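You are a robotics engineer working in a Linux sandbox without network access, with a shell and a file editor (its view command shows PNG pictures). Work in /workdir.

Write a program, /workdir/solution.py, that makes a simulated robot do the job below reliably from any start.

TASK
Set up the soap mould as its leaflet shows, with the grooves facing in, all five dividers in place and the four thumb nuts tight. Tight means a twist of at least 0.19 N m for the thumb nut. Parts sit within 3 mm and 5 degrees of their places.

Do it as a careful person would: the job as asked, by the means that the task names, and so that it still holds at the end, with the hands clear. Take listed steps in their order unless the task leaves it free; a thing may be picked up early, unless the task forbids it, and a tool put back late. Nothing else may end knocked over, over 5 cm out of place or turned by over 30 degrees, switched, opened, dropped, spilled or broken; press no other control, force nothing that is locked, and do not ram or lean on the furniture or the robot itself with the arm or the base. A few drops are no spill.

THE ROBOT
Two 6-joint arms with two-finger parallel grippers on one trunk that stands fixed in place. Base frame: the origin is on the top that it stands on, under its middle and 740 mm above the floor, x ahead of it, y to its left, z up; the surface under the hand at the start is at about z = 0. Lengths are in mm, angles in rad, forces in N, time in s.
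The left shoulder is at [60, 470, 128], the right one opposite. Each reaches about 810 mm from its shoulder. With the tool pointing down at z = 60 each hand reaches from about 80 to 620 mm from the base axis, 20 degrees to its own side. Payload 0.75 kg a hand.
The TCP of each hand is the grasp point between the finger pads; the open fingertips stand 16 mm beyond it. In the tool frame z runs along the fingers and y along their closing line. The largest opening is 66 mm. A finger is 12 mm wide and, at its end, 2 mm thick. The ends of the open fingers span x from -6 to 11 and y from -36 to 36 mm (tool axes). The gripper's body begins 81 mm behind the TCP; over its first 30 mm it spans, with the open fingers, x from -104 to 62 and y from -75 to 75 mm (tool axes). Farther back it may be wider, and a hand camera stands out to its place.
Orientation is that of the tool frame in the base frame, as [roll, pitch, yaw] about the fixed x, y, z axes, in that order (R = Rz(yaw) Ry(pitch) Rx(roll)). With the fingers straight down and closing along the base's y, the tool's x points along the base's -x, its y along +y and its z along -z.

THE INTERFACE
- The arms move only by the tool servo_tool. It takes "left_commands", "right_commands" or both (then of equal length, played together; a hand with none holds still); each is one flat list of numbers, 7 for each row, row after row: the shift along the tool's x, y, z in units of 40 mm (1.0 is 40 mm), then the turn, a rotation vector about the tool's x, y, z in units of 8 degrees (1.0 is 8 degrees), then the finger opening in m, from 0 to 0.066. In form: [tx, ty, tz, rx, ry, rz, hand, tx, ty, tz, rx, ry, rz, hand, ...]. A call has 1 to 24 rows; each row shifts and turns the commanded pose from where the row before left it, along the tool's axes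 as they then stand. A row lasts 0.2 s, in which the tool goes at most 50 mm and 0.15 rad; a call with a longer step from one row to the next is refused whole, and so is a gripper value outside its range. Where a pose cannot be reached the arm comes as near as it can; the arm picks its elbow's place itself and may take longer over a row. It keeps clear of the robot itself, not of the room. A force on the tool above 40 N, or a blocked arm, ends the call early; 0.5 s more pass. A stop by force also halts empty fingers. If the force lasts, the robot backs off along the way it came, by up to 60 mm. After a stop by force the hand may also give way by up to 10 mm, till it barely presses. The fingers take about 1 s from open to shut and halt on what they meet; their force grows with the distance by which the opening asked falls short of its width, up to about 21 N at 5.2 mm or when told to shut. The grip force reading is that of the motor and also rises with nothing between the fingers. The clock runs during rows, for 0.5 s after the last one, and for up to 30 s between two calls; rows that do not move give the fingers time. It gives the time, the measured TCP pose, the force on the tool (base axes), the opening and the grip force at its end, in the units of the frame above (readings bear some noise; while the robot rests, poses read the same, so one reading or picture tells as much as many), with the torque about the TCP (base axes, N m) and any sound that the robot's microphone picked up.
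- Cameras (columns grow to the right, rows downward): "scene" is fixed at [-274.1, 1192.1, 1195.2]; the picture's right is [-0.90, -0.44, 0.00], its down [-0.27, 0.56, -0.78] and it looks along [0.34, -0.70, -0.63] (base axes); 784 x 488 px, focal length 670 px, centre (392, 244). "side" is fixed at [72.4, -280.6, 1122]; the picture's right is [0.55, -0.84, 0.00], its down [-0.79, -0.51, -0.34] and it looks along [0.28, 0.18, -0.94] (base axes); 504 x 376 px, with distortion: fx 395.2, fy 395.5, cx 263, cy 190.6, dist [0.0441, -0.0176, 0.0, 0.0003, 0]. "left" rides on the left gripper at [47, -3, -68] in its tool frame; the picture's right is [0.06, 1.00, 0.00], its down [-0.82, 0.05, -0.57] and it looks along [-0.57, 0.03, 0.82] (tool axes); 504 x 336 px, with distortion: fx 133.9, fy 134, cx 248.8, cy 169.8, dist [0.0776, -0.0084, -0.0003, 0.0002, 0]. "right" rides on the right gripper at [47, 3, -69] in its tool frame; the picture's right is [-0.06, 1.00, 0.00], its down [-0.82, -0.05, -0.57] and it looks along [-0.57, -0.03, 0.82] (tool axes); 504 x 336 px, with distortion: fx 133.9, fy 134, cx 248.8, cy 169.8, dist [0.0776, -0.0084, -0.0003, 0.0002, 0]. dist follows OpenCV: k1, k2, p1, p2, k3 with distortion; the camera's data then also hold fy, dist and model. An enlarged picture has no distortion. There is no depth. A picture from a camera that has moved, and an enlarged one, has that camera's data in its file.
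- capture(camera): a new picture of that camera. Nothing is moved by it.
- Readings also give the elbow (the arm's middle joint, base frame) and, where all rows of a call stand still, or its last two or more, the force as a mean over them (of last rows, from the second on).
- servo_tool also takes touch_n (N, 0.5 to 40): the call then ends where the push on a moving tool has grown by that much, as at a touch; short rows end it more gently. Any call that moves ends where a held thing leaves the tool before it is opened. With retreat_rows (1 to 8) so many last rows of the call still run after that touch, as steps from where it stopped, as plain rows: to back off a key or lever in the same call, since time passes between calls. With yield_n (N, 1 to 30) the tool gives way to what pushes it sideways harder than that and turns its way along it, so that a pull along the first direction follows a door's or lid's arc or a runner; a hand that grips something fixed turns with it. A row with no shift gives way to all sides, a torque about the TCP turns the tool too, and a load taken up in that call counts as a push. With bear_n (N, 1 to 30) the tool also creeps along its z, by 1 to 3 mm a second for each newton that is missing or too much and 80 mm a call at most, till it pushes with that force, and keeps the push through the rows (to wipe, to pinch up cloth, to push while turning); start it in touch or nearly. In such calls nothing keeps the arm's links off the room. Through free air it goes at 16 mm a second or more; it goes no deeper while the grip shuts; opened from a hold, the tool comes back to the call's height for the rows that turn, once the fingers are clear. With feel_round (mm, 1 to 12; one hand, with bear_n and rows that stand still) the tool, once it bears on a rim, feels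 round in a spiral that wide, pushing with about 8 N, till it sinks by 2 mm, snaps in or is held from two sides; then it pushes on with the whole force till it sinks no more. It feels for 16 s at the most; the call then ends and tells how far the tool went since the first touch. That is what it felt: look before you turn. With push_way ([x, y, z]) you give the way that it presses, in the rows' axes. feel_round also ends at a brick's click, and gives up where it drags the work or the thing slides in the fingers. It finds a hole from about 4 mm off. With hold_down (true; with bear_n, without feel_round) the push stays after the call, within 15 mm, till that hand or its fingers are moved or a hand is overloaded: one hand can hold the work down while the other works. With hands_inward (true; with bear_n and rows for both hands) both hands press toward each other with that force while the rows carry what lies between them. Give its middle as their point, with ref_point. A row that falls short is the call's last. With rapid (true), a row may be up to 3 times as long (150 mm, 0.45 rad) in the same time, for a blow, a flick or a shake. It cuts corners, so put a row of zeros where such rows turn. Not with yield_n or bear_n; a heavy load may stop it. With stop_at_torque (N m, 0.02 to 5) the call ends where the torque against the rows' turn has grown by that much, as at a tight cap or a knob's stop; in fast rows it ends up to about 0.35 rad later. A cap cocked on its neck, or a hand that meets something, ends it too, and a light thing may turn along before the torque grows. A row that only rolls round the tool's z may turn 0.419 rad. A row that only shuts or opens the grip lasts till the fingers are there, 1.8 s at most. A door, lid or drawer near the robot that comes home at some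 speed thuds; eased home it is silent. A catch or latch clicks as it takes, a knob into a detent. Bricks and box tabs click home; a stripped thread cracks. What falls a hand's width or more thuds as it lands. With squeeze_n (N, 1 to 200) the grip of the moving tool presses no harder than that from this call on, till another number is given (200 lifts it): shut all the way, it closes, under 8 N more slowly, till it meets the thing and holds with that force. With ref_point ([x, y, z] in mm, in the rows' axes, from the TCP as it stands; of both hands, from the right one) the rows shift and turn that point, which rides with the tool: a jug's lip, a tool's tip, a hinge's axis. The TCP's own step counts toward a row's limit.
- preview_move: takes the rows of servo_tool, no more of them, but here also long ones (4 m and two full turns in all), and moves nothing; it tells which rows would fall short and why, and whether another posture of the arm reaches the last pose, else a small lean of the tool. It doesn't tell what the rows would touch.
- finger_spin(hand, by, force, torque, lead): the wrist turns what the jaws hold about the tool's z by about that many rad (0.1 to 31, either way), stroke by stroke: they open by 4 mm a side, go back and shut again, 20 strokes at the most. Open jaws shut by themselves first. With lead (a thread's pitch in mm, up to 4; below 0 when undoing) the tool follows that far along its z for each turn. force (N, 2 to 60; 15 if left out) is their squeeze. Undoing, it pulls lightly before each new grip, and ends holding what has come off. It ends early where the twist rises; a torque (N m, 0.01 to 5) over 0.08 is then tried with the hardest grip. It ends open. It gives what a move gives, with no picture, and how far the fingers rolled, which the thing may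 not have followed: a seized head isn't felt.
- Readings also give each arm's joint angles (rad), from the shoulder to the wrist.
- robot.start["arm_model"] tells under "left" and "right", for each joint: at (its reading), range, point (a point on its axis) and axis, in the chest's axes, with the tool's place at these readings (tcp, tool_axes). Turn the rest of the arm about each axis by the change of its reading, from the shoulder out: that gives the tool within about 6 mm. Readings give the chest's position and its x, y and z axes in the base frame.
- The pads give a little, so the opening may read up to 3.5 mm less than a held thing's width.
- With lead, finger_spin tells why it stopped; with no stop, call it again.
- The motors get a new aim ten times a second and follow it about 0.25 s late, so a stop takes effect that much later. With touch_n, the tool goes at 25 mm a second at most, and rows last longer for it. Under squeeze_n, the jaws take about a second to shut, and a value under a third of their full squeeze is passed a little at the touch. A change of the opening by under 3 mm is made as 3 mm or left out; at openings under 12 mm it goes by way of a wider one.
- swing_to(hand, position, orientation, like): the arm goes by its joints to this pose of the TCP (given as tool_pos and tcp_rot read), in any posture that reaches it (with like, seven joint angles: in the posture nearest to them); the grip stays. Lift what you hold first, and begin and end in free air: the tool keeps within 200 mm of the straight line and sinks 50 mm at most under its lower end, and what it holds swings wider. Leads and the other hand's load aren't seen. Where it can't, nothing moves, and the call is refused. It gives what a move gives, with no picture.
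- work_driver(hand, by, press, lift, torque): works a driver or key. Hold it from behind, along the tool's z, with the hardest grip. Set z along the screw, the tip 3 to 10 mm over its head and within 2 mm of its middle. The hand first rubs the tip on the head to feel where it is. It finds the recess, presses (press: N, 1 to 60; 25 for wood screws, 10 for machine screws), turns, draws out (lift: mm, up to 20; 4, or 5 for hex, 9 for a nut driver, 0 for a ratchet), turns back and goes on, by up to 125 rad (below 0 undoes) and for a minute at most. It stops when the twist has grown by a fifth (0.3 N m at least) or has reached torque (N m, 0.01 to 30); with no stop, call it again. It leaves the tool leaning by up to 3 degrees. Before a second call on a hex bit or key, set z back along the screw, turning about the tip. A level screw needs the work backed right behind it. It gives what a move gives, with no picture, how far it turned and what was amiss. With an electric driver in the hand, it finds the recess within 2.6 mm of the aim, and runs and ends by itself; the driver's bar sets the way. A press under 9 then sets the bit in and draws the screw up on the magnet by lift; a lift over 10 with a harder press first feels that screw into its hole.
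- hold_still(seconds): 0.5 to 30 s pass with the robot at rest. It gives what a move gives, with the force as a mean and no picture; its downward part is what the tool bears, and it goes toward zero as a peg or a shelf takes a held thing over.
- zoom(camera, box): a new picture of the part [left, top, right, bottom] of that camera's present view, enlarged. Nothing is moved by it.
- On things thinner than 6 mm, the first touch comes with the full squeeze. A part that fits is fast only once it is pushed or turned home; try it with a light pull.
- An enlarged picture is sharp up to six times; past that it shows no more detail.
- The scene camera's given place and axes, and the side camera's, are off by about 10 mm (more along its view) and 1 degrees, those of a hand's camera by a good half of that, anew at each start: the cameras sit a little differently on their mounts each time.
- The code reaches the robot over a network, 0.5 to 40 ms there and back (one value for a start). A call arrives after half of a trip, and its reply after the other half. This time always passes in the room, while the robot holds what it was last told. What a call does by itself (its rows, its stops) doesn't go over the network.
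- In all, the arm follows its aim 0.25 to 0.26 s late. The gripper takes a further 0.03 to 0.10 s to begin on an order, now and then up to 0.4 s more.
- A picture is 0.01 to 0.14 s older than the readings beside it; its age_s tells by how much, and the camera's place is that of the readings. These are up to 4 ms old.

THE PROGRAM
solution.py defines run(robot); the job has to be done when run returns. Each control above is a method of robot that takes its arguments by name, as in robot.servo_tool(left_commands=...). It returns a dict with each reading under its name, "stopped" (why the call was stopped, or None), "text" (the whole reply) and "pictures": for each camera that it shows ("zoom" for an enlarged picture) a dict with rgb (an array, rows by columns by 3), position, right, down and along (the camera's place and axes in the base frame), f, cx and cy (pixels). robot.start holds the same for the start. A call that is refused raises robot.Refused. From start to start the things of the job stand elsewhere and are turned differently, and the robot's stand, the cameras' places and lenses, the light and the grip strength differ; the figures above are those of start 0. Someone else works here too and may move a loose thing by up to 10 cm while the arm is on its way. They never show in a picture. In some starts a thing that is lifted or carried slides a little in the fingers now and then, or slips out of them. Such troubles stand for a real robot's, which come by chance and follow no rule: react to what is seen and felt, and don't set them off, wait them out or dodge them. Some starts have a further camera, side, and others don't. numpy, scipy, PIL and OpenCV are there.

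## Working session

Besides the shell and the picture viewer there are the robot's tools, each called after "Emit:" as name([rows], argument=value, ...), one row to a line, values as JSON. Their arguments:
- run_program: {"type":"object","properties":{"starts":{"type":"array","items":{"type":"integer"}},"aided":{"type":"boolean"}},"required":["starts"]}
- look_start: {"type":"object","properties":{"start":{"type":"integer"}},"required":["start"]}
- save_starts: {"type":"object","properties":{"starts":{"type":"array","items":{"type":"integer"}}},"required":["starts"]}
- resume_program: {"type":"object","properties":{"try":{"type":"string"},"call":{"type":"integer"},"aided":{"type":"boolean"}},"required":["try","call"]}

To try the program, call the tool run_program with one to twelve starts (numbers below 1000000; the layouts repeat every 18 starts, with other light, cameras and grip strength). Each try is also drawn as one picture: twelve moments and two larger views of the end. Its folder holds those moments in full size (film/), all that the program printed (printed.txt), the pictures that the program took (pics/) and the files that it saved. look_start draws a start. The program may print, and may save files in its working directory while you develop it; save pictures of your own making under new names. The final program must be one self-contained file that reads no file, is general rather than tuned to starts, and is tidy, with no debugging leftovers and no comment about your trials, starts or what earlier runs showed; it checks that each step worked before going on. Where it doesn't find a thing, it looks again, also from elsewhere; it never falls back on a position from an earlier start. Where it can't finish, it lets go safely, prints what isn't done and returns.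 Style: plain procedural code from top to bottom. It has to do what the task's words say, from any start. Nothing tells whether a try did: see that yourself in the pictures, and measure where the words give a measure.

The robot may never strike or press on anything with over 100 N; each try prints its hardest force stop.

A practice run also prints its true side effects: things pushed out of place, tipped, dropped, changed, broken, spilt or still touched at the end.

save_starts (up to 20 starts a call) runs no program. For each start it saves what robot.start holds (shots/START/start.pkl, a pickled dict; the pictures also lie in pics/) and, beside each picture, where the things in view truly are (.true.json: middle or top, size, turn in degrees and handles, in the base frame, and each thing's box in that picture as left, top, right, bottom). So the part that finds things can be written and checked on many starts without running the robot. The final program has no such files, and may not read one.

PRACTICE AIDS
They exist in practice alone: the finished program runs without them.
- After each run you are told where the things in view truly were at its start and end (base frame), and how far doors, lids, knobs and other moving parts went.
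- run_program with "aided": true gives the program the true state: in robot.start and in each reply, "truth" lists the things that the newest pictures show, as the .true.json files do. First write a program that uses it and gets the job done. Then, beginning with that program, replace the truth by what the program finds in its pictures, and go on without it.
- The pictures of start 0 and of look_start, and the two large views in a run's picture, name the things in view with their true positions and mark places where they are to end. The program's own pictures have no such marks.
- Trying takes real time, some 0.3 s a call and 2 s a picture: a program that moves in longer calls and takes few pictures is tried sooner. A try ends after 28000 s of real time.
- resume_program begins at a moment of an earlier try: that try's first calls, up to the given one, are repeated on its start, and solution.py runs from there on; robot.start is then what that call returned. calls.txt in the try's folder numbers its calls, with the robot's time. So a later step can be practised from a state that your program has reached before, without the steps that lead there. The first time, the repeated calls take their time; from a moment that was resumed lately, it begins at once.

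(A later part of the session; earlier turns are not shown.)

```bash
cd /workdir; cat src/a_geom.py src/b_shapes.py
```

```text
"""Sets up the soap mould: walls, dividers, lid, clamp bars and thumb nuts, in the leaflet's order.

The parts are found by fitting their shapes to the pictures, and the same fits calibrate cameras
and arms. All poses are 4 x 4 matrices in mm and rad; the origin is on the table under the
middle of the base plate as it is first found, with y along its long side.
"""
from itertools import product
from types import SimpleNamespace as Record

import cv2
import numpy as np
from scipy.spatial.transform import Rotation

# ---------------------------------------------------------------- poses

X, Y, Z = np.eye(3)
DEG = np.pi / 180
DOWN = np.diag([-1.0, 1, -1])


def norm(v):
    return np.sqrt(np.square(v).sum(-1))


def unit(v):
    return np.asarray(v, float) / (norm(v)[..., None] + 1e-12)


def ramp(value, zero, one):
    return np.clip((value - zero) / (one - zero), 0, 1)


def turn(rv):
    return cv2.Rodrigues(np.asarray(rv, float).reshape(3, 1))[0]


def rotvec(R):
    return Rotation.from_matrix(R).as_rotvec()


def swing(a, b):
    """The rotation vector that takes direction a to direction b."""
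    return unit(np.cross(a, b + (1e-7, 2e-7, 3e-7))) * np.arccos(np.clip(a @ b, -1, 1))


def pose(p=(0, 0, 0), R=np.eye(3)):
    T = np.eye(4)
    T[:3, :3], T[:3, 3] = R, p
    return T


def level(x, y, z, yaw=0):
    return pose((x, y, z), turn(yaw * DEG * Z))


def inv(T):
    return pose(-T[:3, :3].T @ T[:3, 3], T[:3, :3].T)


def apply(T, points):
    return np.asarray(points, float) @ T[:3, :3].T + T[:3, 3]


def shifted(T, d):
    return pose(T[:3, 3] + d, T[:3, :3])


def turned(T, rv, about):
    """T turned by the rotation vector rv about a point."""
    R = turn(rv)
    return pose(about + R @ (T[:3, 3] - about), R @ T[:3, :3])


def from_vec(v):
    return pose(v[:3], turn(v[3:]))


def to_vec(T):
    return np.r_[T[:3, 3], rotvec(T[:3, :3])]


def between(A, B, share):
    step = rotvec(A[:3, :3].T @ B[:3, :3])
    return pose(A[:3, 3] + share * (B[:3, 3] - A[:3, 3]), A[:3, :3] @ turn(share * step))


def gap(A, B):
    """Distance and angle between two poses."""
    return norm(A[:3, 3] - B[:3, 3]), norm(rotvec(A[:3, :3].T @ B[:3, :3]))


def tilt(T):
    return np.arccos(np.clip(T[2, 2], -1, 1))


# ---------------------------------------------------------------- the kit
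# A shape has edge points (place, tangent, the normals of the two faces), round shafts whose
# outline depends on the view, and boxes that stand for its bulk. A part's origin is its
# middle, with x along it and any grooves on its +y side.

MAT_TOP, PLATE_TOP, LID_TOP, ROD_TOP = 10, 26, 76, 102.6
ROD_X, ROD_Y = 75, 114
LONG_GROOVES, SHORT_GROOVES = (-54, 0, 54), (-23, 23)


def new_shape(colour, rough=0.15):
    return Record(colour=colour, rough=rough, edges=np.zeros((0, 4, 3)), shafts=[], boxes=[])


def add_line(shape, a, b, n1, n2):
    a, b = np.array(a, float), np.array(b, float)
    length = norm(b - a)
    trim = min(0.8, length / 4) / length
    t = np.linspace(trim, 1 - trim, int(2 * length) + 1)[:, None]
    rows = np.broadcast_arrays(a + t * (b - a), unit(b - a), unit(n1), unit(n2))
    shape.edges = np.concatenate([shape.edges, np.stack(rows, 1)])


def add_ring(shape, centre, radius, face, outward=1, undercut=0):
    t = np.linspace(0, 2 * np.pi, int(radius * 4 * np.pi), endpoint=False)[:, None]
    out = np.cos(t) * X + np.sin(t) * Y
    rows = np.broadcast_arrays(np.array(centre) + radius * out, np.cross(Z, out), face * Z,
                               unit(outward * out - undercut * face * Z))
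    shape.edges = np.concatenate([shape.edges, np.stack(rows, 1)])


def add_shaft(shape, x, y, radius, z0, z1, rings=(1, -1)):
    shape.shafts.append((x, y, radius, z0, z1))
    for face in rings:
        add_ring(shape, (x, y, z1 if face > 0 else z0), radius, face)
    for a, b in ((0.92, 0.37), (0.37, 0.92), (0.7, 0.7)):
        shape.boxes.append([(x - a * radius, y - b * radius, z0), (x + a * radius, y + b * radius, z1)])


def add_slab(shape, corners, half, gaps=()):
    """A board with these anticlockwise x-z corners; the level edges of its +y face have gaps."""
    points = np.array([(x, 0, z) for x, z in corners], float)
    ends = np.roll(points, -1, 0)
    normals = np.cross(Y, unit(ends - points))
    for a, b, n, before in zip(points, ends, normals, np.roll(normals, 1, 0)):
        add_line(shape, a - half * Y, a + half * Y, n, before)
        add_line(shape, a - half * Y, b - half * Y, n, -Y)
        cuts = [a[0], b[0]]
        if abs(n[2]) > 0.9:
            cuts = sorted(cuts + [x for g in gaps for x in g if min(cuts) < x < max(cuts)])
        for x0, x1 in zip(cuts[::2], cuts[1::2]):
            add_line(shape, (x0, half, a[2]), (x1, half, b[2]), n, Y)


def block_shape(colour, x, y, z0, z1):
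    shape = new_shape(colour)
    add_slab(shape, [(-x, z0), (x, z0), (x, z1), (-x, z1)], y)
    shape.boxes.append([(-x, -y, z0), (x, y, z1)])
    return shape


def wall_shapes(half, top, ears_up, grooves):
    shape, body, lap = new_shape("wood"), half - 16.5, 20.1 - top
    if ears_up:
        right, ear = [(body, -top), (body, lap), (half, lap), (half, top)], (lap, top)
    else:
        right, ear = [(half, -top), (half, lap), (body, lap), (body, top)], (-top, lap)
    add_slab(shape, right + [(-x, z) for x, z in right[::-1]], 8, [(g - 4.5, g + 4.5) for g in grooves])
    shape.boxes += [[(-body, -8, -top), (body, 8, top)], [(-half, -8, ear[0]), (half, 8, ear[1])]]
    for side in (-1, 1):
        add_ring(shape, (side * (half - 8), 0, ear[1]), 3.8, 1, -1)
        add_ring(shape, (side * (half - 8), 0, ear[0]), 3.8, -1, -1)
        for g in grooves:
            add_line(shape, (g + side * 4.5, 8, top), (g + side * 4.5, 2, top), Z, -side * X)
            add_line(shape, (g + side * 2.6, 8, -top), (g + side * 2.6, 8, top - 6), Y, -side * X)
    for g in grooves:
        add_line(shape, (g - 4.5, 2, top), (g + 4.5, 2, top), Z, Y)
    return [shape]


def divider_shapes(colour, half, slots, slots_up):
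    shape, side = new_shape(colour), [(4.6, 16), (2.6, 11), (2.6, -0.8)]
    corners = [(-half, -16), (half, -16), (half, 16)]
    for s in slots[::-1]:
        corners += [(s + x, z) for x, z in side] + [(s - x, z) for x, z in side[::-1]]
    corners.append((-half, 16))
    add_slab(shape, corners if slots_up else [(-x, -z) for x, z in corners], 2)
    shape.boxes.append([(-half, -2, -16), (half, 2, 16)])
    return [shape]


def bar_shapes():
    shape = block_shape("brown", 122, 8, -6, 6)
    for side in (-1, 1):
        for face in (-1, 1):
            add_ring(shape, (side * ROD_Y, 0, 6 * face), 3.8, face, -1)
    return [shape]


def lid_shapes():
    board, knob = block_shape("wood", 105, 83, -15.3, -5.6), new_shape("brown")
    board.boxes.append([(-100, -62, -21.5), (100, 62, -15.3)])
    add_shaft(knob, 0, 0, 11.7, -5.6, 13.5, rings=(-1,))
    add_shaft(knob, 0, 0, 14.3, 13.5, 21.5)
    return [board, knob]


def nut_shapes():
    shape = new_shape("black", rough=0.3)
    add_shaft(shape, 0, 0, 12.7, -2.9, 7.8, rings=(-1,))
    add_shaft(shape, 0, 0, 7.35, -8, -3.8, rings=(-1,))
    add_ring(shape, (0, 0, 8.2), 12, 1)
    for z, radius in ((8.2, 3.25), (-8, 4.25), (-3.8, 7.55)):
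        add_ring(shape, (0, 0, z), radius, np.sign(z), undercut=3)
    return [shape]


def mat_shapes():
    shape = block_shape("grey", 180, 440, MAT_TOP - 0.2, MAT_TOP)
    shape.boxes.append([(-180, -440, 0), (180, 440, MAT_TOP)])
    return [shape]


def base_shapes():
    rods = new_shape("steel")
    for x in (-ROD_X, ROD_X):
        for y in (-ROD_Y, ROD_Y):
            add_shaft(rods, x, y, 2.95, PLATE_TOP, ROD_TOP - 2, rings=(-1,))
            add_ring(rods, (x, y, ROD_TOP), 2, 1)
    return [block_shape("white", 94.8, 133.8, 14.2, PLATE_TOP), rods]


SHAPES = {"long wall": wall_shapes(122, 20, False, LONG_GROOVES),
          "short wall": wall_shapes(83, 25, True, SHORT_GROOVES),
          "long divider": divider_shapes("blue", 111, LONG_GROOVES, True),
          "short divider": divider_shapes("yellow", 72, SHORT_GROOVES, False),
          "lid": lid_shapes(), "bar": bar_shapes(), "nut": nut_shapes(), "base": base_shapes(),
          "mat": mat_shapes(), "leaflet": [block_shape("white", 210, 1, -148, 148)]}
BOXES = {kind: np.array([box for shape in shapes for box in shape.boxes], float) for kind, shapes in SHAPES.items()}
HALF = {kind: boxes[:, 1].max(0) for kind, boxes in BOXES.items()}

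# The leaflet's steps, with the places on the base where the parts of each kind end.
JOB = {"long wall": [level(ROD_X, 0, 46.7, 90), level(-ROD_X, 0, 46.7, -90)],
       "short wall": [level(0, ROD_Y, 51.7, 180), level(0, -ROD_Y, 51.7, 0)],
       "long divider": [level(x, 0, 42.7, 90) for x in SHORT_GROOVES],
       "short divider": [level(0, y, 42.7) for y in LONG_GROOVES],
       "lid": [level(0, 0, 82.3, 90)],
       "bar": [level(x, 0, 82.8, 90) for x in (ROD_X, -ROD_X)],
       "nut": [level(x, y, 96.9) for x in (ROD_X, -ROD_X) for y in (ROD_Y, -ROD_Y)]}
# The heights above its place at which a part can catch on a rod's tip or an edge.
LEDGES = {"long wall": [76], "short wall": [56, 40, 20], "long divider": [50], "short divider": [40, 31, 15],
          "lid": [10], "bar": [26], "nut": [14]}
THREAD = 6      # how high above its place a nut rests before it is turned
```

```bash
cd /workdir; cat src/c_fit.py src/d_arm.py
```

```text
# ---------------------------------------------------------------- fitting shapes to pictures
# Cameras and things hang on frames; a frame has a pose in its parent and a belief about it.

def new_frame(T, parent=None):
    return Record(T=T.copy(), parent=parent, mean=T.copy(), cov=np.eye(6))


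def believe(frame, T, mm, degrees):
    """Expect the frame at T, give or take so much along and about its parent's axes."""
    axes = np.kron(np.eye(2), T[:3, :3])
    sigma = np.r_[np.broadcast_to(mm, 3), np.broadcast_to(degrees, 3) * DEG]
    frame.T, frame.mean, frame.cov = T.copy(), T.copy(), axes.T @ np.diag(sigma ** 2) @ axes
    return frame


def chain(frame):
    return [frame] + chain(frame.parent) if frame else []


def world(frame):
    return world(frame.parent) @ frame.T if frame else np.eye(4)


def new_thing(kind, T):
    return Record(kind=kind, shapes=SHAPES[kind], frame=new_frame(T), place=None, examined=False, shown=0, match=0)


def new_view(picture, frame, white, balls):
    """A picture with its camera's frame, and the balls (in that frame) that stand for the robot."""
    rgb = cv2.GaussianBlur((picture["rgb"] / white).astype(np.float32), (0, 0), 0.7)
    return Record(frame=frame, rgb=rgb, grain=float(np.median(norm(rgb[::4, 2::4] - rgb[::4, :-2:4]))) / 2,
                  f=picture["f"], centre=np.array([picture["cx"], picture["cy"]]) - 0.5,
                  size=np.array(rgb.shape[1::-1]), balls=balls[norm(balls[:, :3]) > balls[:, 3] + 3])


def looks_like(rgb, colour):
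    """How much each pixel looks like that material, from 0 to 1."""
    red, green, blue = np.moveaxis(np.log(rgb + 6), -1, 0)
    warm, deep, light = red - green, green - blue, (rgb[..., 0] + rgb[..., 1] + rgb[..., 2]) / 3
    hue, tint = warm / np.maximum(deep, 0.05), abs(warm + deep)
    if colour == "blue":
        return ramp(-warm - deep, 0.3, 0.55)
    if colour == "yellow":
        return ramp(deep, 0.45, 0.8) * ramp(hue, 0.48, 0.33)
    if colour == "wood":
        return ramp(deep, 0.15, 0.27) * ramp(hue, 0.2, 0.32) * ramp(hue, 0.95, 0.72) * ramp(light, 8, 25)
    if colour == "brown":
        return ramp(warm, 0.08, 0.18) * ramp(hue, 0.6, 0.85)
    if colour == "black":
        return ramp(light, 90, 45) * ramp(tint, 0.9, 0.5)
    return ramp(tint, 0.45, 0.25) * {"grey": ramp(light, 25, 45), "white": ramp(light, 50, 110), "steel": 0.8}[colour]


def project(view, points):
    local = apply(inv(world(view.frame)), points)
    return local[..., :2] / np.maximum(local[..., 2:], 1e-3) * view.f + view.centre


def sample(image, uv):
    uv = uv.astype(np.float32)
    return cv2.remap(image, uv[..., 0], uv[..., 1], cv2.INTER_LINEAR)


def hidden(view, points, things):
    """Which points the robot or the things hide from the view."""
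    C = world(view.frame)
    local = apply(inv(C), points)
    depth = unit(local) @ view.balls[:, :3].T
    inside = (view.balls[:, :3] ** 2).sum(1) - depth ** 2 < view.balls[:, 3] ** 2
    out = (inside & (depth > 0) & (depth < norm(local)[:, None])).any(1)
    for thing in things:
        back = inv(world(thing.frame))
        start = apply(back, C[:3, 3])
        ray = (apply(back, points) - start + 1e-9).T[:, None]
        low, high = (BOXES[thing.kind] + [[0.3], [-0.3]] - start).transpose(1, 2, 0)[..., None]
        near, far = np.minimum(low / ray, high / ray).max(0), np.maximum(low / ray, high / ray).min(0)
        out |= ((near < far) & (near < 1) & (far > 0)).any(0)
    return out


def outline(shape, eye):
    """All edge points of a shape for an eye in its own frame."""
    edges = [shape.edges]
    for x, y, radius, z0, z1 in shape.shafts:
        towards = (eye - (x, y, 0)) * (1, 1, 0)
        sine = min(radius / norm(towards), 0.99)
        z = np.arange(z0 + 0.8, z1 - 0.5, 0.5)[:, None]
        for side in (-1, 1):
            out = sine * unit(towards) + side * np.sqrt(1 - sine ** 2) * np.cross(Z, unit(towards))
            rows = (x, y, 0) + radius * out + z * Z, Z, out + unit(towards) / 4, out - unit(towards) / 4
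            edges.append(np.stack(np.broadcast_arrays(*rows), 1))
    return np.concatenate(edges)


def seen_edges(view, thing, shape, blockers):
    """The edge points of one of a thing's shapes that the view should show, 5 pixels apart."""
    T = world(thing.frame)
    eye = apply(inv(T), world(view.frame)[:3, 3])
    edges = outline(shape, eye)
    facing = np.einsum("nkj,nj->nk", edges[:, 2:], unit(eye - edges[:, 0]))
    points = apply(T, edges[:, 0])
    uv = project(view, points)
    along = project(view, points + 0.5 * edges[:, 1] @ T[:3, :3].T) - uv
    keep = np.flatnonzero((facing.max(1) > 0.03) & (uv > 3).all(1) & (uv < view.size - 4).all(1))
    keep = keep[np.diff(np.cumsum(norm(along[keep])) // 5, prepend=-1) > 0]
    keep = keep[~hidden(view, points[keep], blockers)]
    points, uv = points[keep], uv[keep]
    normal = unit(along[keep])[:, ::-1] * (1, -1)
    outward = project(view, points + 0.1 * edges[keep, 2:].sum(1) @ T[:3, :3].T) - uv
    normal *= np.where((normal * outward).sum(1) < 0, -1, 1)[:, None]
    return Record(points=points, uv=uv, normal=normal, rim=facing[keep].min(1) < 0.03, colour=shape.colour)


def edge_slopes(view, thing, seen, free):
    """How far each edge point moves along its normal as the free frames move."""
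    C = world(view.frame)
    local = apply(inv(C), seen.points)
    pull = np.c_[seen.normal, -(seen.normal * local[:, :2]).sum(1) / local[:, 2]] * view.f / local[:, 2:]
    pull = pull @ C[:3, :3].T
    columns = []
    for frame in free:
        sign = any(f is frame for f in chain(thing.frame)) - any(f is frame for f in chain(view.frame))
        W = world(frame)
        columns += [sign * pull @ W[:3, :3], sign * np.cross(seen.points - W[:3, 3], pull) @ W[:3, :3]]
    return np.hstack(columns)


def edge_candidates(view, seen, reach):
    """For each edge point the best picture edges along its normal: offsets and merits."""
    widest = int(reach.max()) + 3
    steps = np.arange(-widest, widest + 1)
    uv = seen.uv[:, None] + steps[:, None] * seen.normal[:, None]
    side = 1.5 * seen.normal[:, None, ::-1] * (1, -1)
    left, middle, right = (sample(view.rgb, uv + k * side) for k in (-1, 0, 1))
    strip = (left + middle + right) / 3
    slope = np.gradient(strip, axis=1)
    across, along = norm(slope), norm(right - left) / 3
    merit = np.clip(across - 1.5 * along - view.grain, 0, None) / (across + 0.008 * strip.sum(-1) + 0.6)
    own = looks_like(strip, seen.colour)
    inner, outer = np.roll(own, 2, 1), np.roll(own, -2, 1)
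    merit *= np.where(seen.rim[:, None], (0.1 + 0.9 * inner) * (1 - 0.5 * outer), 0.1 + 0.6 * np.minimum(inner, outer))
    if seen.colour in ("white", "black"):
        brighter_outside = slope.sum(-1) > 0
        merit *= np.where(seen.rim[:, None] & (brighter_outside == (seen.colour == "white")), 0.2, 1)
    before, after = np.roll(across, 1, 1), np.roll(across, -1, 1)
    merit *= (across > before) & (across >= after) & (abs(steps) <= reach[:, None])
    offset = steps + 0.5 * (after - before) / np.maximum(2 * across - before - after, 1e-9)
    best = np.argsort(-merit * np.exp(-(steps / reach[:, None]) ** 2), 1)[:, :5]
    return np.clip(np.take_along_axis(offset, best, 1), -widest, widest), np.take_along_axis(merit, best, 1)


def solve_edges(slopes, offsets, merits, blur, weight, info, away, starts, widths):
    """Robust linear fit from several starts; returns the best step, its information and its support."""
    steps, rows = starts, slopes * np.sqrt(weight)[:, None]
    outer = (rows[:, :, None] * rows[:, None]).reshape(len(rows), -1)
    for width in widths:
        sigma = np.hypot(blur, width)
        miss = offsets - (steps @ slopes.T)[..., None]
        like = merits * np.exp(-0.5 * (miss / sigma[:, None]) ** 2)
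        share = like / (like.sum(-1, keepdims=True) + 0.15) / sigma[:, None] ** 2
        H = (share.sum(-1) @ outer).reshape(-1, *info.shape) + info
        pull = ((share * miss).sum(-1) * weight) @ slopes - (steps + away) @ info
        steps = steps + np.linalg.solve(H, pull[..., None])[..., 0]
    miss = offsets - (steps @ slopes.T)[..., None]
    support = (merits * np.exp(-0.5 * (miss / (1.5 * blur[:, None])) ** 2)).max(-1)
    score = 3 * support @ weight - 0.5 * (((steps + away) @ info) * (steps + away)).sum(1)
    best = np.argmax(score)
    return steps[best], H[best], support[best]


def fit(views, things, free, blockers, tries=24, rounds=3):
    """Move the free frames till the things' edges lie on those in the views.

    Leaves each free frame's uncertainty in .spread, and on each thing how many edge
    points were in view (.shown) and how well the pictures bore them out (.match).
    """
    info = np.zeros((6 * len(free),) * 2)
    for k, frame in enumerate(free):
        info[6 * k:6 * k + 6, 6 * k:6 * k + 6] = np.linalg.inv(frame.cov)
    cov = prior = np.linalg.inv(info)
    rng = np.random.default_rng(0)
    for n in range(rounds):
        found = []
        for view in views:
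            for k, thing, shape in [(k, thing, shape) for k, thing in enumerate(things) for shape in thing.shapes]:
                seen = seen_edges(view, thing, shape, blockers)
                if len(seen.uv) >= 3:
                    slopes = edge_slopes(view, thing, seen, free)
                    sigma = np.sqrt(((slopes @ (cov + prior / 30 ** n)) * slopes).sum(1))
                    offsets, merits = edge_candidates(view, seen, np.clip(2.5 * sigma + 3, 3, 60))
                    blur = np.hypot(0.6, shape.rough * view.f / norm(seen.points - world(view.frame)[:3, 3]))
                    weight = np.full(len(blur), 0.4 / np.sqrt(1 + len(blur) / 80))
                    found.append((slopes, offsets, merits, blur, weight, np.minimum(sigma, 25), np.full(len(blur), k)))
        if not found:
            support = owner = np.zeros(0)
            break
        slopes, offsets, merits, blur, weight, sigma, owner = map(np.concatenate, zip(*found))
        away = np.concatenate([to_vec(inv(frame.mean) @ frame.T) for frame in free])
        starts = rng.standard_normal((tries if n == 0 else 1, len(info))) @ np.linalg.cholesky(prior).T
        starts[0] = 0
        widths = [sigma * s for s in (0.6, 0.5, 0.4, 0.3, 0.2, 0.15, 0.1, 0.05, 0.02, 0, 0)]
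        step, H, support = solve_edges(slopes, offsets, merits, blur, weight, info, away, starts, widths)
        cov = np.linalg.inv(H)
        for k, frame in enumerate(free):
            frame.T = frame.T @ from_vec(step[6 * k:6 * k + 6])
    for k, frame in enumerate(free):
        frame.spread = cov[6 * k:6 * k + 6, 6 * k:6 * k + 6]
    for k, thing in enumerate(things):
        thing.shown = int((owner == k).sum())
        thing.match = float(support[owner == k].sum() / max(thing.shown, 1))


# ---------------------------------------------------------------- the arms

UPPER_ARM, FOREARM, HAND = np.array([60.0, 0, 300]), 300, 200
JOINT_LOW, JOINT_HIGH = np.array([(-2.0, -1.5, 0.3, -2.4, 0.2, -2.93), (2.0, 1.2, 2.9, 2.4, 2.15, 2.93)])
SPAN = 603                                        # farthest that the wrist is taken from the shoulder
SAG = np.array([0, 20, 11, 0, 0, 0]) / 1000       # how far the joints hang below their command
PLAY = np.array([4, 12, 4.5, 2.5, 1, 5]) / 1000   # how far friction makes them trail it
PAD = np.array([3.0, 0, 13])                      # where the fingers touch, in the tool frame
# An arm's errors: the pose of its stand, the zeros of its joints, the give of two of them, and a
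# small remainder at the tool that holds only near the present pose.
ARM_SPREAD = np.r_[[10] * 3, [0.012] * 3, [0.05] * 6, [0.008] * 2, [0.7] * 3, [0.0025] * 3]

cell = Record(robot=None, reading=None, arms=[], cameras=[], things=[], base=None, mat=None, surveys=0, failed=[])


def forward(q):
    upper = turn(q[0] * Z) @ turn(q[1] * Y)
    fore = upper @ turn(q[2] * Y)
    R = fore @ turn(q[3] * Z) @ turn(q[4] * Y) @ turn(q[5] * Z)
    return pose(upper @ UPPER_ARM + FOREARM * fore[:, 2] + HAND * R[:, 2], R)


def wrist_of(T):
    return T[..., :3, 3] - HAND * T[..., :3, 2]


def inverse(T):
    """Joint angles for one tool pose or an array of them, given from the shoulder."""
    wrist, upper, crook = wrist_of(T), norm(UPPER_ARM), np.arctan2(UPPER_ARM[0], UPPER_ARM[2])
    x, y, z = np.moveaxis(wrist, -1, 0)
    bend = np.arccos(np.clip((norm(wrist) ** 2 - upper ** 2 - FOREARM ** 2) / (2 * upper * FOREARM), -1, 1))
    lift = np.arctan2(np.hypot(x, y), z) - np.arctan2(FOREARM * np.sin(bend), upper + FOREARM * np.cos(bend))
    heading = np.arctan2(y, x)
    fore = Rotation.from_euler("ZY", np.stack([heading, lift + bend], -1).reshape(-1, 2)).as_matrix()
    W = fore.transpose(0, 2, 1).reshape(T[..., :3, :3].shape) @ T[..., :3, :3]
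    return np.stack([heading, lift - crook, bend + crook, np.arctan2(W[..., 1, 2], W[..., 0, 2]),
                     np.arccos(np.clip(W[..., 2, 2], -1, 1)), np.arctan2(W[..., 2, 1], -W[..., 2, 0])], -1)


def joint_errors(q, error):
    give = np.zeros_like(q)
    give[..., 1], give[..., 2] = np.sin(q[..., 1]) * error[12], np.sin(q[..., 1] + q[..., 2]) * error[13]
    return error[6:12] + give


def tool_at(arm, q, error):
    """Where the tool truly is at these joint readings."""
    return arm.root @ from_vec(error[:6]) @ forward(q + joint_errors(q, error)) @ from_vec(error[14:])


def joints_for(arm, T):
    """The joint readings at which the tool truly is at T."""
    q = inverse(inv(arm.root @ from_vec(arm.error[:6])) @ T @ inv(from_vec(arm.error[14:])))
    return q - joint_errors(q, arm.error)


def shoulder_of(arm):
    return apply(arm.root, arm.error[:3])


def read_pose(reading, name):
    return pose(reading[name + "_tool_pos"], Rotation.from_euler("xyz", reading[name + "_tcp_rot"]).as_matrix())


def camera_pose(picture):
    axes = np.array([picture["right"], picture["down"], picture["along"]]).T
    return pose(picture["position"], Rotation.from_matrix(axes).as_matrix())


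def new_arm(start, name):
    shoulder = np.add(start["arm_model"][name]["point"][1], start["chest position"])
    tool, picture = read_pose(start, name), start["pictures"][name]
    q = inverse(shifted(tool, -shoulder))
    arm = Record(name=name, shoulder=shoulder, root=pose(shoulder), q=q, sent=forward(q - SAG), way=np.zeros(6),
                 error=np.zeros(20), cov=np.diag(ARM_SPREAD ** 2), frame=new_frame(tool), opening=66, width=66,
                 load=None, parked=False)
    arm.camera = new_camera(name, picture, new_frame(inv(tool) @ camera_pose(picture), arm.frame))
    return arm


def new_camera(name, picture, frame):
    return Record(name=name, frame=frame, lens=picture, white=np.ones(3))


def note_reading(reading):
    cell.reading = reading
    for arm in cell.arms:
        q = inverse(shifted(read_pose(reading, arm.name), -arm.shoulder))
        moved = abs(q - arm.q).sum()
        if moved > 0.001:
            fade = np.r_[np.ones(14), np.full(6, 0.9 * np.exp(-moved / 0.5))]
            arm.error, arm.cov = arm.error * fade, arm.cov * np.outer(fade, fade) + np.diag((1 - fade ** 2) * ARM_SPREAD ** 2)
        arm.q, arm.width = q, reading[arm.name + "_width"]
        arm.frame.T = tool_at(arm, q, arm.error)


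def expect_tool(arm):
    """Set the belief about the tool's frame from the calibration; returns how its errors act on it."""
    T = arm.frame.T = arm.frame.mean = tool_at(arm, arm.q, arm.error)
    slopes = np.array([to_vec(inv(T) @ tool_at(arm, arm.q, arm.error + d)) for d in 1e-5 * np.eye(20)]).T / 1e-5
    arm.frame.cov = slopes @ arm.cov @ slopes.T
    return slopes


def learn(arm, slopes):
    """Take a fit of the tool's frame into the calibration."""
    frame = arm.frame
    gain = arm.cov @ slopes.T @ np.linalg.inv(frame.cov)
    step = gain @ to_vec(inv(frame.mean) @ frame.T)
    arm.error = arm.error + step
    arm.cov = arm.cov - gain @ (frame.cov - frame.spread) @ gain.T + np.diag((0.06 * step) ** 2)
    arm.error[14:] += to_vec(inv(tool_at(arm, arm.q, arm.error)) @ frame.T)


# ---------------------------------------------------------------- keeping clear
# The robot is a set of balls (x, y, z, radius); the things are their boxes.

def finger_balls():
    balls = []
    for back in (1, 3, 5.5, 8.5, 12, 16, 21, 27, 34, 42, 51, 61, 72):
        wide = min(back, 62)
        radius, low, high = 1 + 0.18 * wide, -1.8 - 0.42 * wide, 8.5 + 0.3 * wide
        for x in np.linspace(low + radius, high - radius, 4):
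            balls.append((x, 0.08 * wide + radius, 16 - back, radius))
    return np.array(balls)


FINGER = finger_balls()
BODY = np.array([(50, 0, -80, 16), (-82, 0, -106, 26), (-50, 0, -130, 25), (0, 0, -150, 42), (0, 0, -200, 40)]
                + [(x, y, -103, 22) for x in (-10, 10) for y in (-56, -28, 0, 28, 56)], float)


def moved_balls(T, balls):
    return np.c_[apply(T, balls[:, :3]), balls[:, 3]]


def hand_balls(opening):
    finger = FINGER + (0, opening / 2, 0, 0)
    return np.vstack([finger, finger * (1, -1, 1, 1), BODY])


def link_balls(arm, T):
    q = inverse(inv(arm.root) @ T)
    elbow = apply(arm.root, turn(q[0] * Z) @ turn(q[1] * Y) @ UPPER_ARM)
    shoulder = shoulder_of(arm)
    points = np.vstack([np.linspace(wrist_of(T), elbow, 8), np.linspace(elbow, shoulder, 8), [shoulder - 70 * Z]])
    return np.c_[points, [32] * 15 + [55, 90]]


def robot_balls(arms):
    return np.vstack([balls for arm in arms for balls in
                      (moved_balls(arm.frame.T, hand_balls(arm.width)), link_balls(arm, arm.frame.T))])


def body_balls(kind):
    """Points along the edges of a part's boxes."""
    points = []
    for low, high in BOXES[kind]:
        grid = np.stack(np.meshgrid(*[np.linspace(a, b, int((b - a) / 12) + 2) for a, b in zip(low, high)]), -1).reshape(-1, 3)
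        points += list(grid[(np.isclose(grid, low) | np.isclose(grid, high)).sum(1) >= 2])
    return np.c_[points, np.zeros(len(points))]


BULK = {kind: body_balls(kind) for kind in JOB}


def clearance(balls, things):
    """The least gap between the balls and the things or the table."""
    least = (balls[:, 2] - balls[:, 3]).min()
    for thing in things:
        local = apply(inv(world(thing.frame)), balls[:, :3])[:, None]
        beyond = np.maximum(BOXES[thing.kind][:, 0] - local, local - BOXES[thing.kind][:, 1])
        distance = norm(np.maximum(beyond, 0)) + np.minimum(beyond.max(-1), 0)
        least = min(least, (distance.min(1) - balls[:, 3]).min())
    return least


def ball_gap(a, b):
    return (norm(a[:, None, :3] - b[:, :3]) - a[:, None, 3] - b[:, 3]).min()


def other_arm(arm):
    return cell.arms[arm is cell.arms[0]]


def nearest_arm(point):
    return min(cell.arms, key=lambda arm: norm(shoulder_of(arm) - point))


def others(thing):
    return [other for other in cell.things if other is not thing]


def room_at(arm, T):
    """The clearance that the hand, its load and the forearm would have at T."""
    balls = np.vstack([moved_balls(T, hand_balls(arm.width if arm.load else arm.opening)), link_balls(arm, T)[:6]])
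    if arm.load:
        balls = np.vstack([balls, moved_balls(T @ arm.load.frame.T, BULK[arm.load.kind])])
    return min(clearance(balls, others(arm.load)), ball_gap(balls, robot_balls([other_arm(arm)])))


# ---------------------------------------------------------------- moving

def send(arm, commands, **options):
    """Play rows through these commanded poses; tells whether they all ran."""
    rows = []
    for T in commands:
        whole, start = to_vec(inv(arm.sent) @ T), arm.sent
        count = int(max(norm(whole[:3]) / 45, norm(whole[3:]) / (0.14 if norm(whole[:5]) > 1e-8 else 0.41))) + 1
        for k in range(count):
            next_pose = between(start, T, (k + 1) / count)
            step, arm.sent = to_vec(inv(arm.sent) @ next_pose), next_pose
            rows.append([*step[:3] / 40, *step[3:] / (8 * DEG), arm.opening / 1000])
    arm.parked = False
    for k in range(0, len(rows), 24):
        flat = [round(float(value), 6) for row in rows[k:k + 24] for value in row]
        note_reading(cell.robot.servo_tool(**{arm.name + "_commands": flat}, **options))
        if cell.reading["stopped"]:
            print("   STOPPED", cell.reading["stopped"], cell.reading[arm.name + "_wrist_force"], arm.frame.T[:3, 3])  #D
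            arm.sent, arm.way = forward(arm.q - SAG), np.zeros(6)
            return False
    return True


def resync(arm, trust=(0.8, 0.8, 0.7, 0.6, 0.6, 0.7)):
    """Infer the commanded pose from the readings of an arm that came to rest in free air."""
    inferred = arm.q + arm.way * PLAY - SAG
    doubt = np.clip((inverse(arm.sent) - inferred) * (1 - np.array(trust)), -0.002, 0.002)
    arm.sent = forward(inferred + doubt)


def drive(arm, path, **options):
    """Take the tool along true poses, leading each joint by its friction."""
    commands, last = [], arm.q
    for q in np.clip(joints_for(arm, np.array(path)), JOINT_LOW - 0.06, JOINT_HIGH + 0.06):
        arm.way, last = np.where(abs(q - last) > 0.0008, np.sign(q - last), arm.way), np.where(abs(q - last) > 0.0008, q, last)
        commands.append(forward(q + arm.way * PLAY - SAG))
    return send(arm, commands + commands[-1:], **options)


def in_reach(arm, T):
    """T, drawn in toward the shoulder as far as is needed to reach it."""
    wrist = wrist_of(T) - shoulder_of(arm)
    excess = norm(wrist[:2]) - np.sqrt(max(SPAN ** 2 - wrist[2] ** 2, 0))
    return shifted(T, -max(excess, 0) * unit(wrist * (1, 1, 0)))


def straight(A, B, step):
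    """Poses on the straight line from A to B."""
    distance, angle = gap(A, B)
    count = int(max(distance / step, angle / 0.11)) + 1
    return [between(A, B, (k + 1) / count) for k in range(count)]


def follow(arm, path):
    """Go along a path through free air; tells whether the tool got to its end."""
    path = [in_reach(arm, T) for T in path]
    done = drive(arm, path)
    if done:
        resync(arm)
    distance, angle = gap(arm.frame.T, path[-1])
    print("      move" if len(path) < 14 else "      travel", (arm.frame.T[:3, 3] - path[-1][:3, 3]).round(1), round(angle / DEG, 2), "MISSED" * (not (distance < 20 and angle < 0.15)))  #D
    return done and distance < 20 and angle < 0.15


def move(arm, T, step=12):
    return follow(arm, straight(arm.frame.T, T, step))


def right_wrist(arm):
    """Bring a wrist that has turned over back to its usual posture, well above everything."""
    if cell.reading[arm.name + "_joint angles"][5] < 0:
        print("   FLIPPED")  #D
        rise(arm, max(220 - arm.frame.T[2, 3], 10))
        T, q = shifted(forward(arm.q), arm.shoulder), arm.q
        note_reading(cell.robot.swing_to(
            hand=arm.name, position=T[:3, 3].tolist(), orientation=Rotation.from_matrix(T[:3, :3]).as_euler("xyz").tolist(),
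            like=[float(angle) for angle in (-q[0], q[1], 0, q[2], -q[3], q[4], -q[5])]))
        arm.sent, arm.way = forward(arm.q - SAG), np.zeros(6)


def travel(arm, T):
    """Go up, across by the joints as low as the things allow, and down to T."""
    right_wrist(arm)
    A = arm.frame.T
    for height in max(A[2, 3], T[2, 3]) + np.arange(0, 200, 10):
        up, over = (in_reach(arm, shifted(P, (height - P[2, 3]) * Z)) for P in (A, T))
        ends = joints_for(arm, np.array([up, over]))
        count = int(max(gap(up, over)[0] / 24, abs(ends[1] - ends[0]).max() / 0.11)) + 2
        across = [tool_at(arm, q, arm.error) for q in np.linspace(*ends, count)]
        if all(room_at(arm, P) > 16 for P in across):
            break
    return follow(arm, straight(A, up, 16) + across[1:] + straight(over, T, 12))


def rise(arm, height):
    return move(arm, shifted(arm.frame.T, height * Z), 6)


def nudge(arm, T):
    """Bring the fingers sideways onto T by the wrist alone, whose joints have little friction."""
    off = np.clip(apply(inv(arm.frame.T), T[:3, 3]), -5, 5)
    send(arm, [arm.sent @ turned(np.eye(4), np.cross(Z, off) / HAND, -HAND * Z)] * 2)


def roll(arm, by, step, **options):
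    """Turn the hand about its own axis, by so much in each row."""
    angles = np.linspace(0, by, int(abs(by) / step) + 2)[1:]
    return send(arm, [arm.sent @ pose(R=turn(angle * Z)) for angle in [*angles, by]], **options)


def set_opening(arm, opening):
    if opening != arm.opening:
        arm.opening = opening
        send(arm, [arm.sent] * 3)


def park(arm, higher=0):
    if higher or not arm.parked:
        side = np.sign(arm.shoulder[1])
        arm.parked = travel(arm, arm.root @ pose((210 - higher / 2, -30 * side, 80 + higher), DOWN))
```

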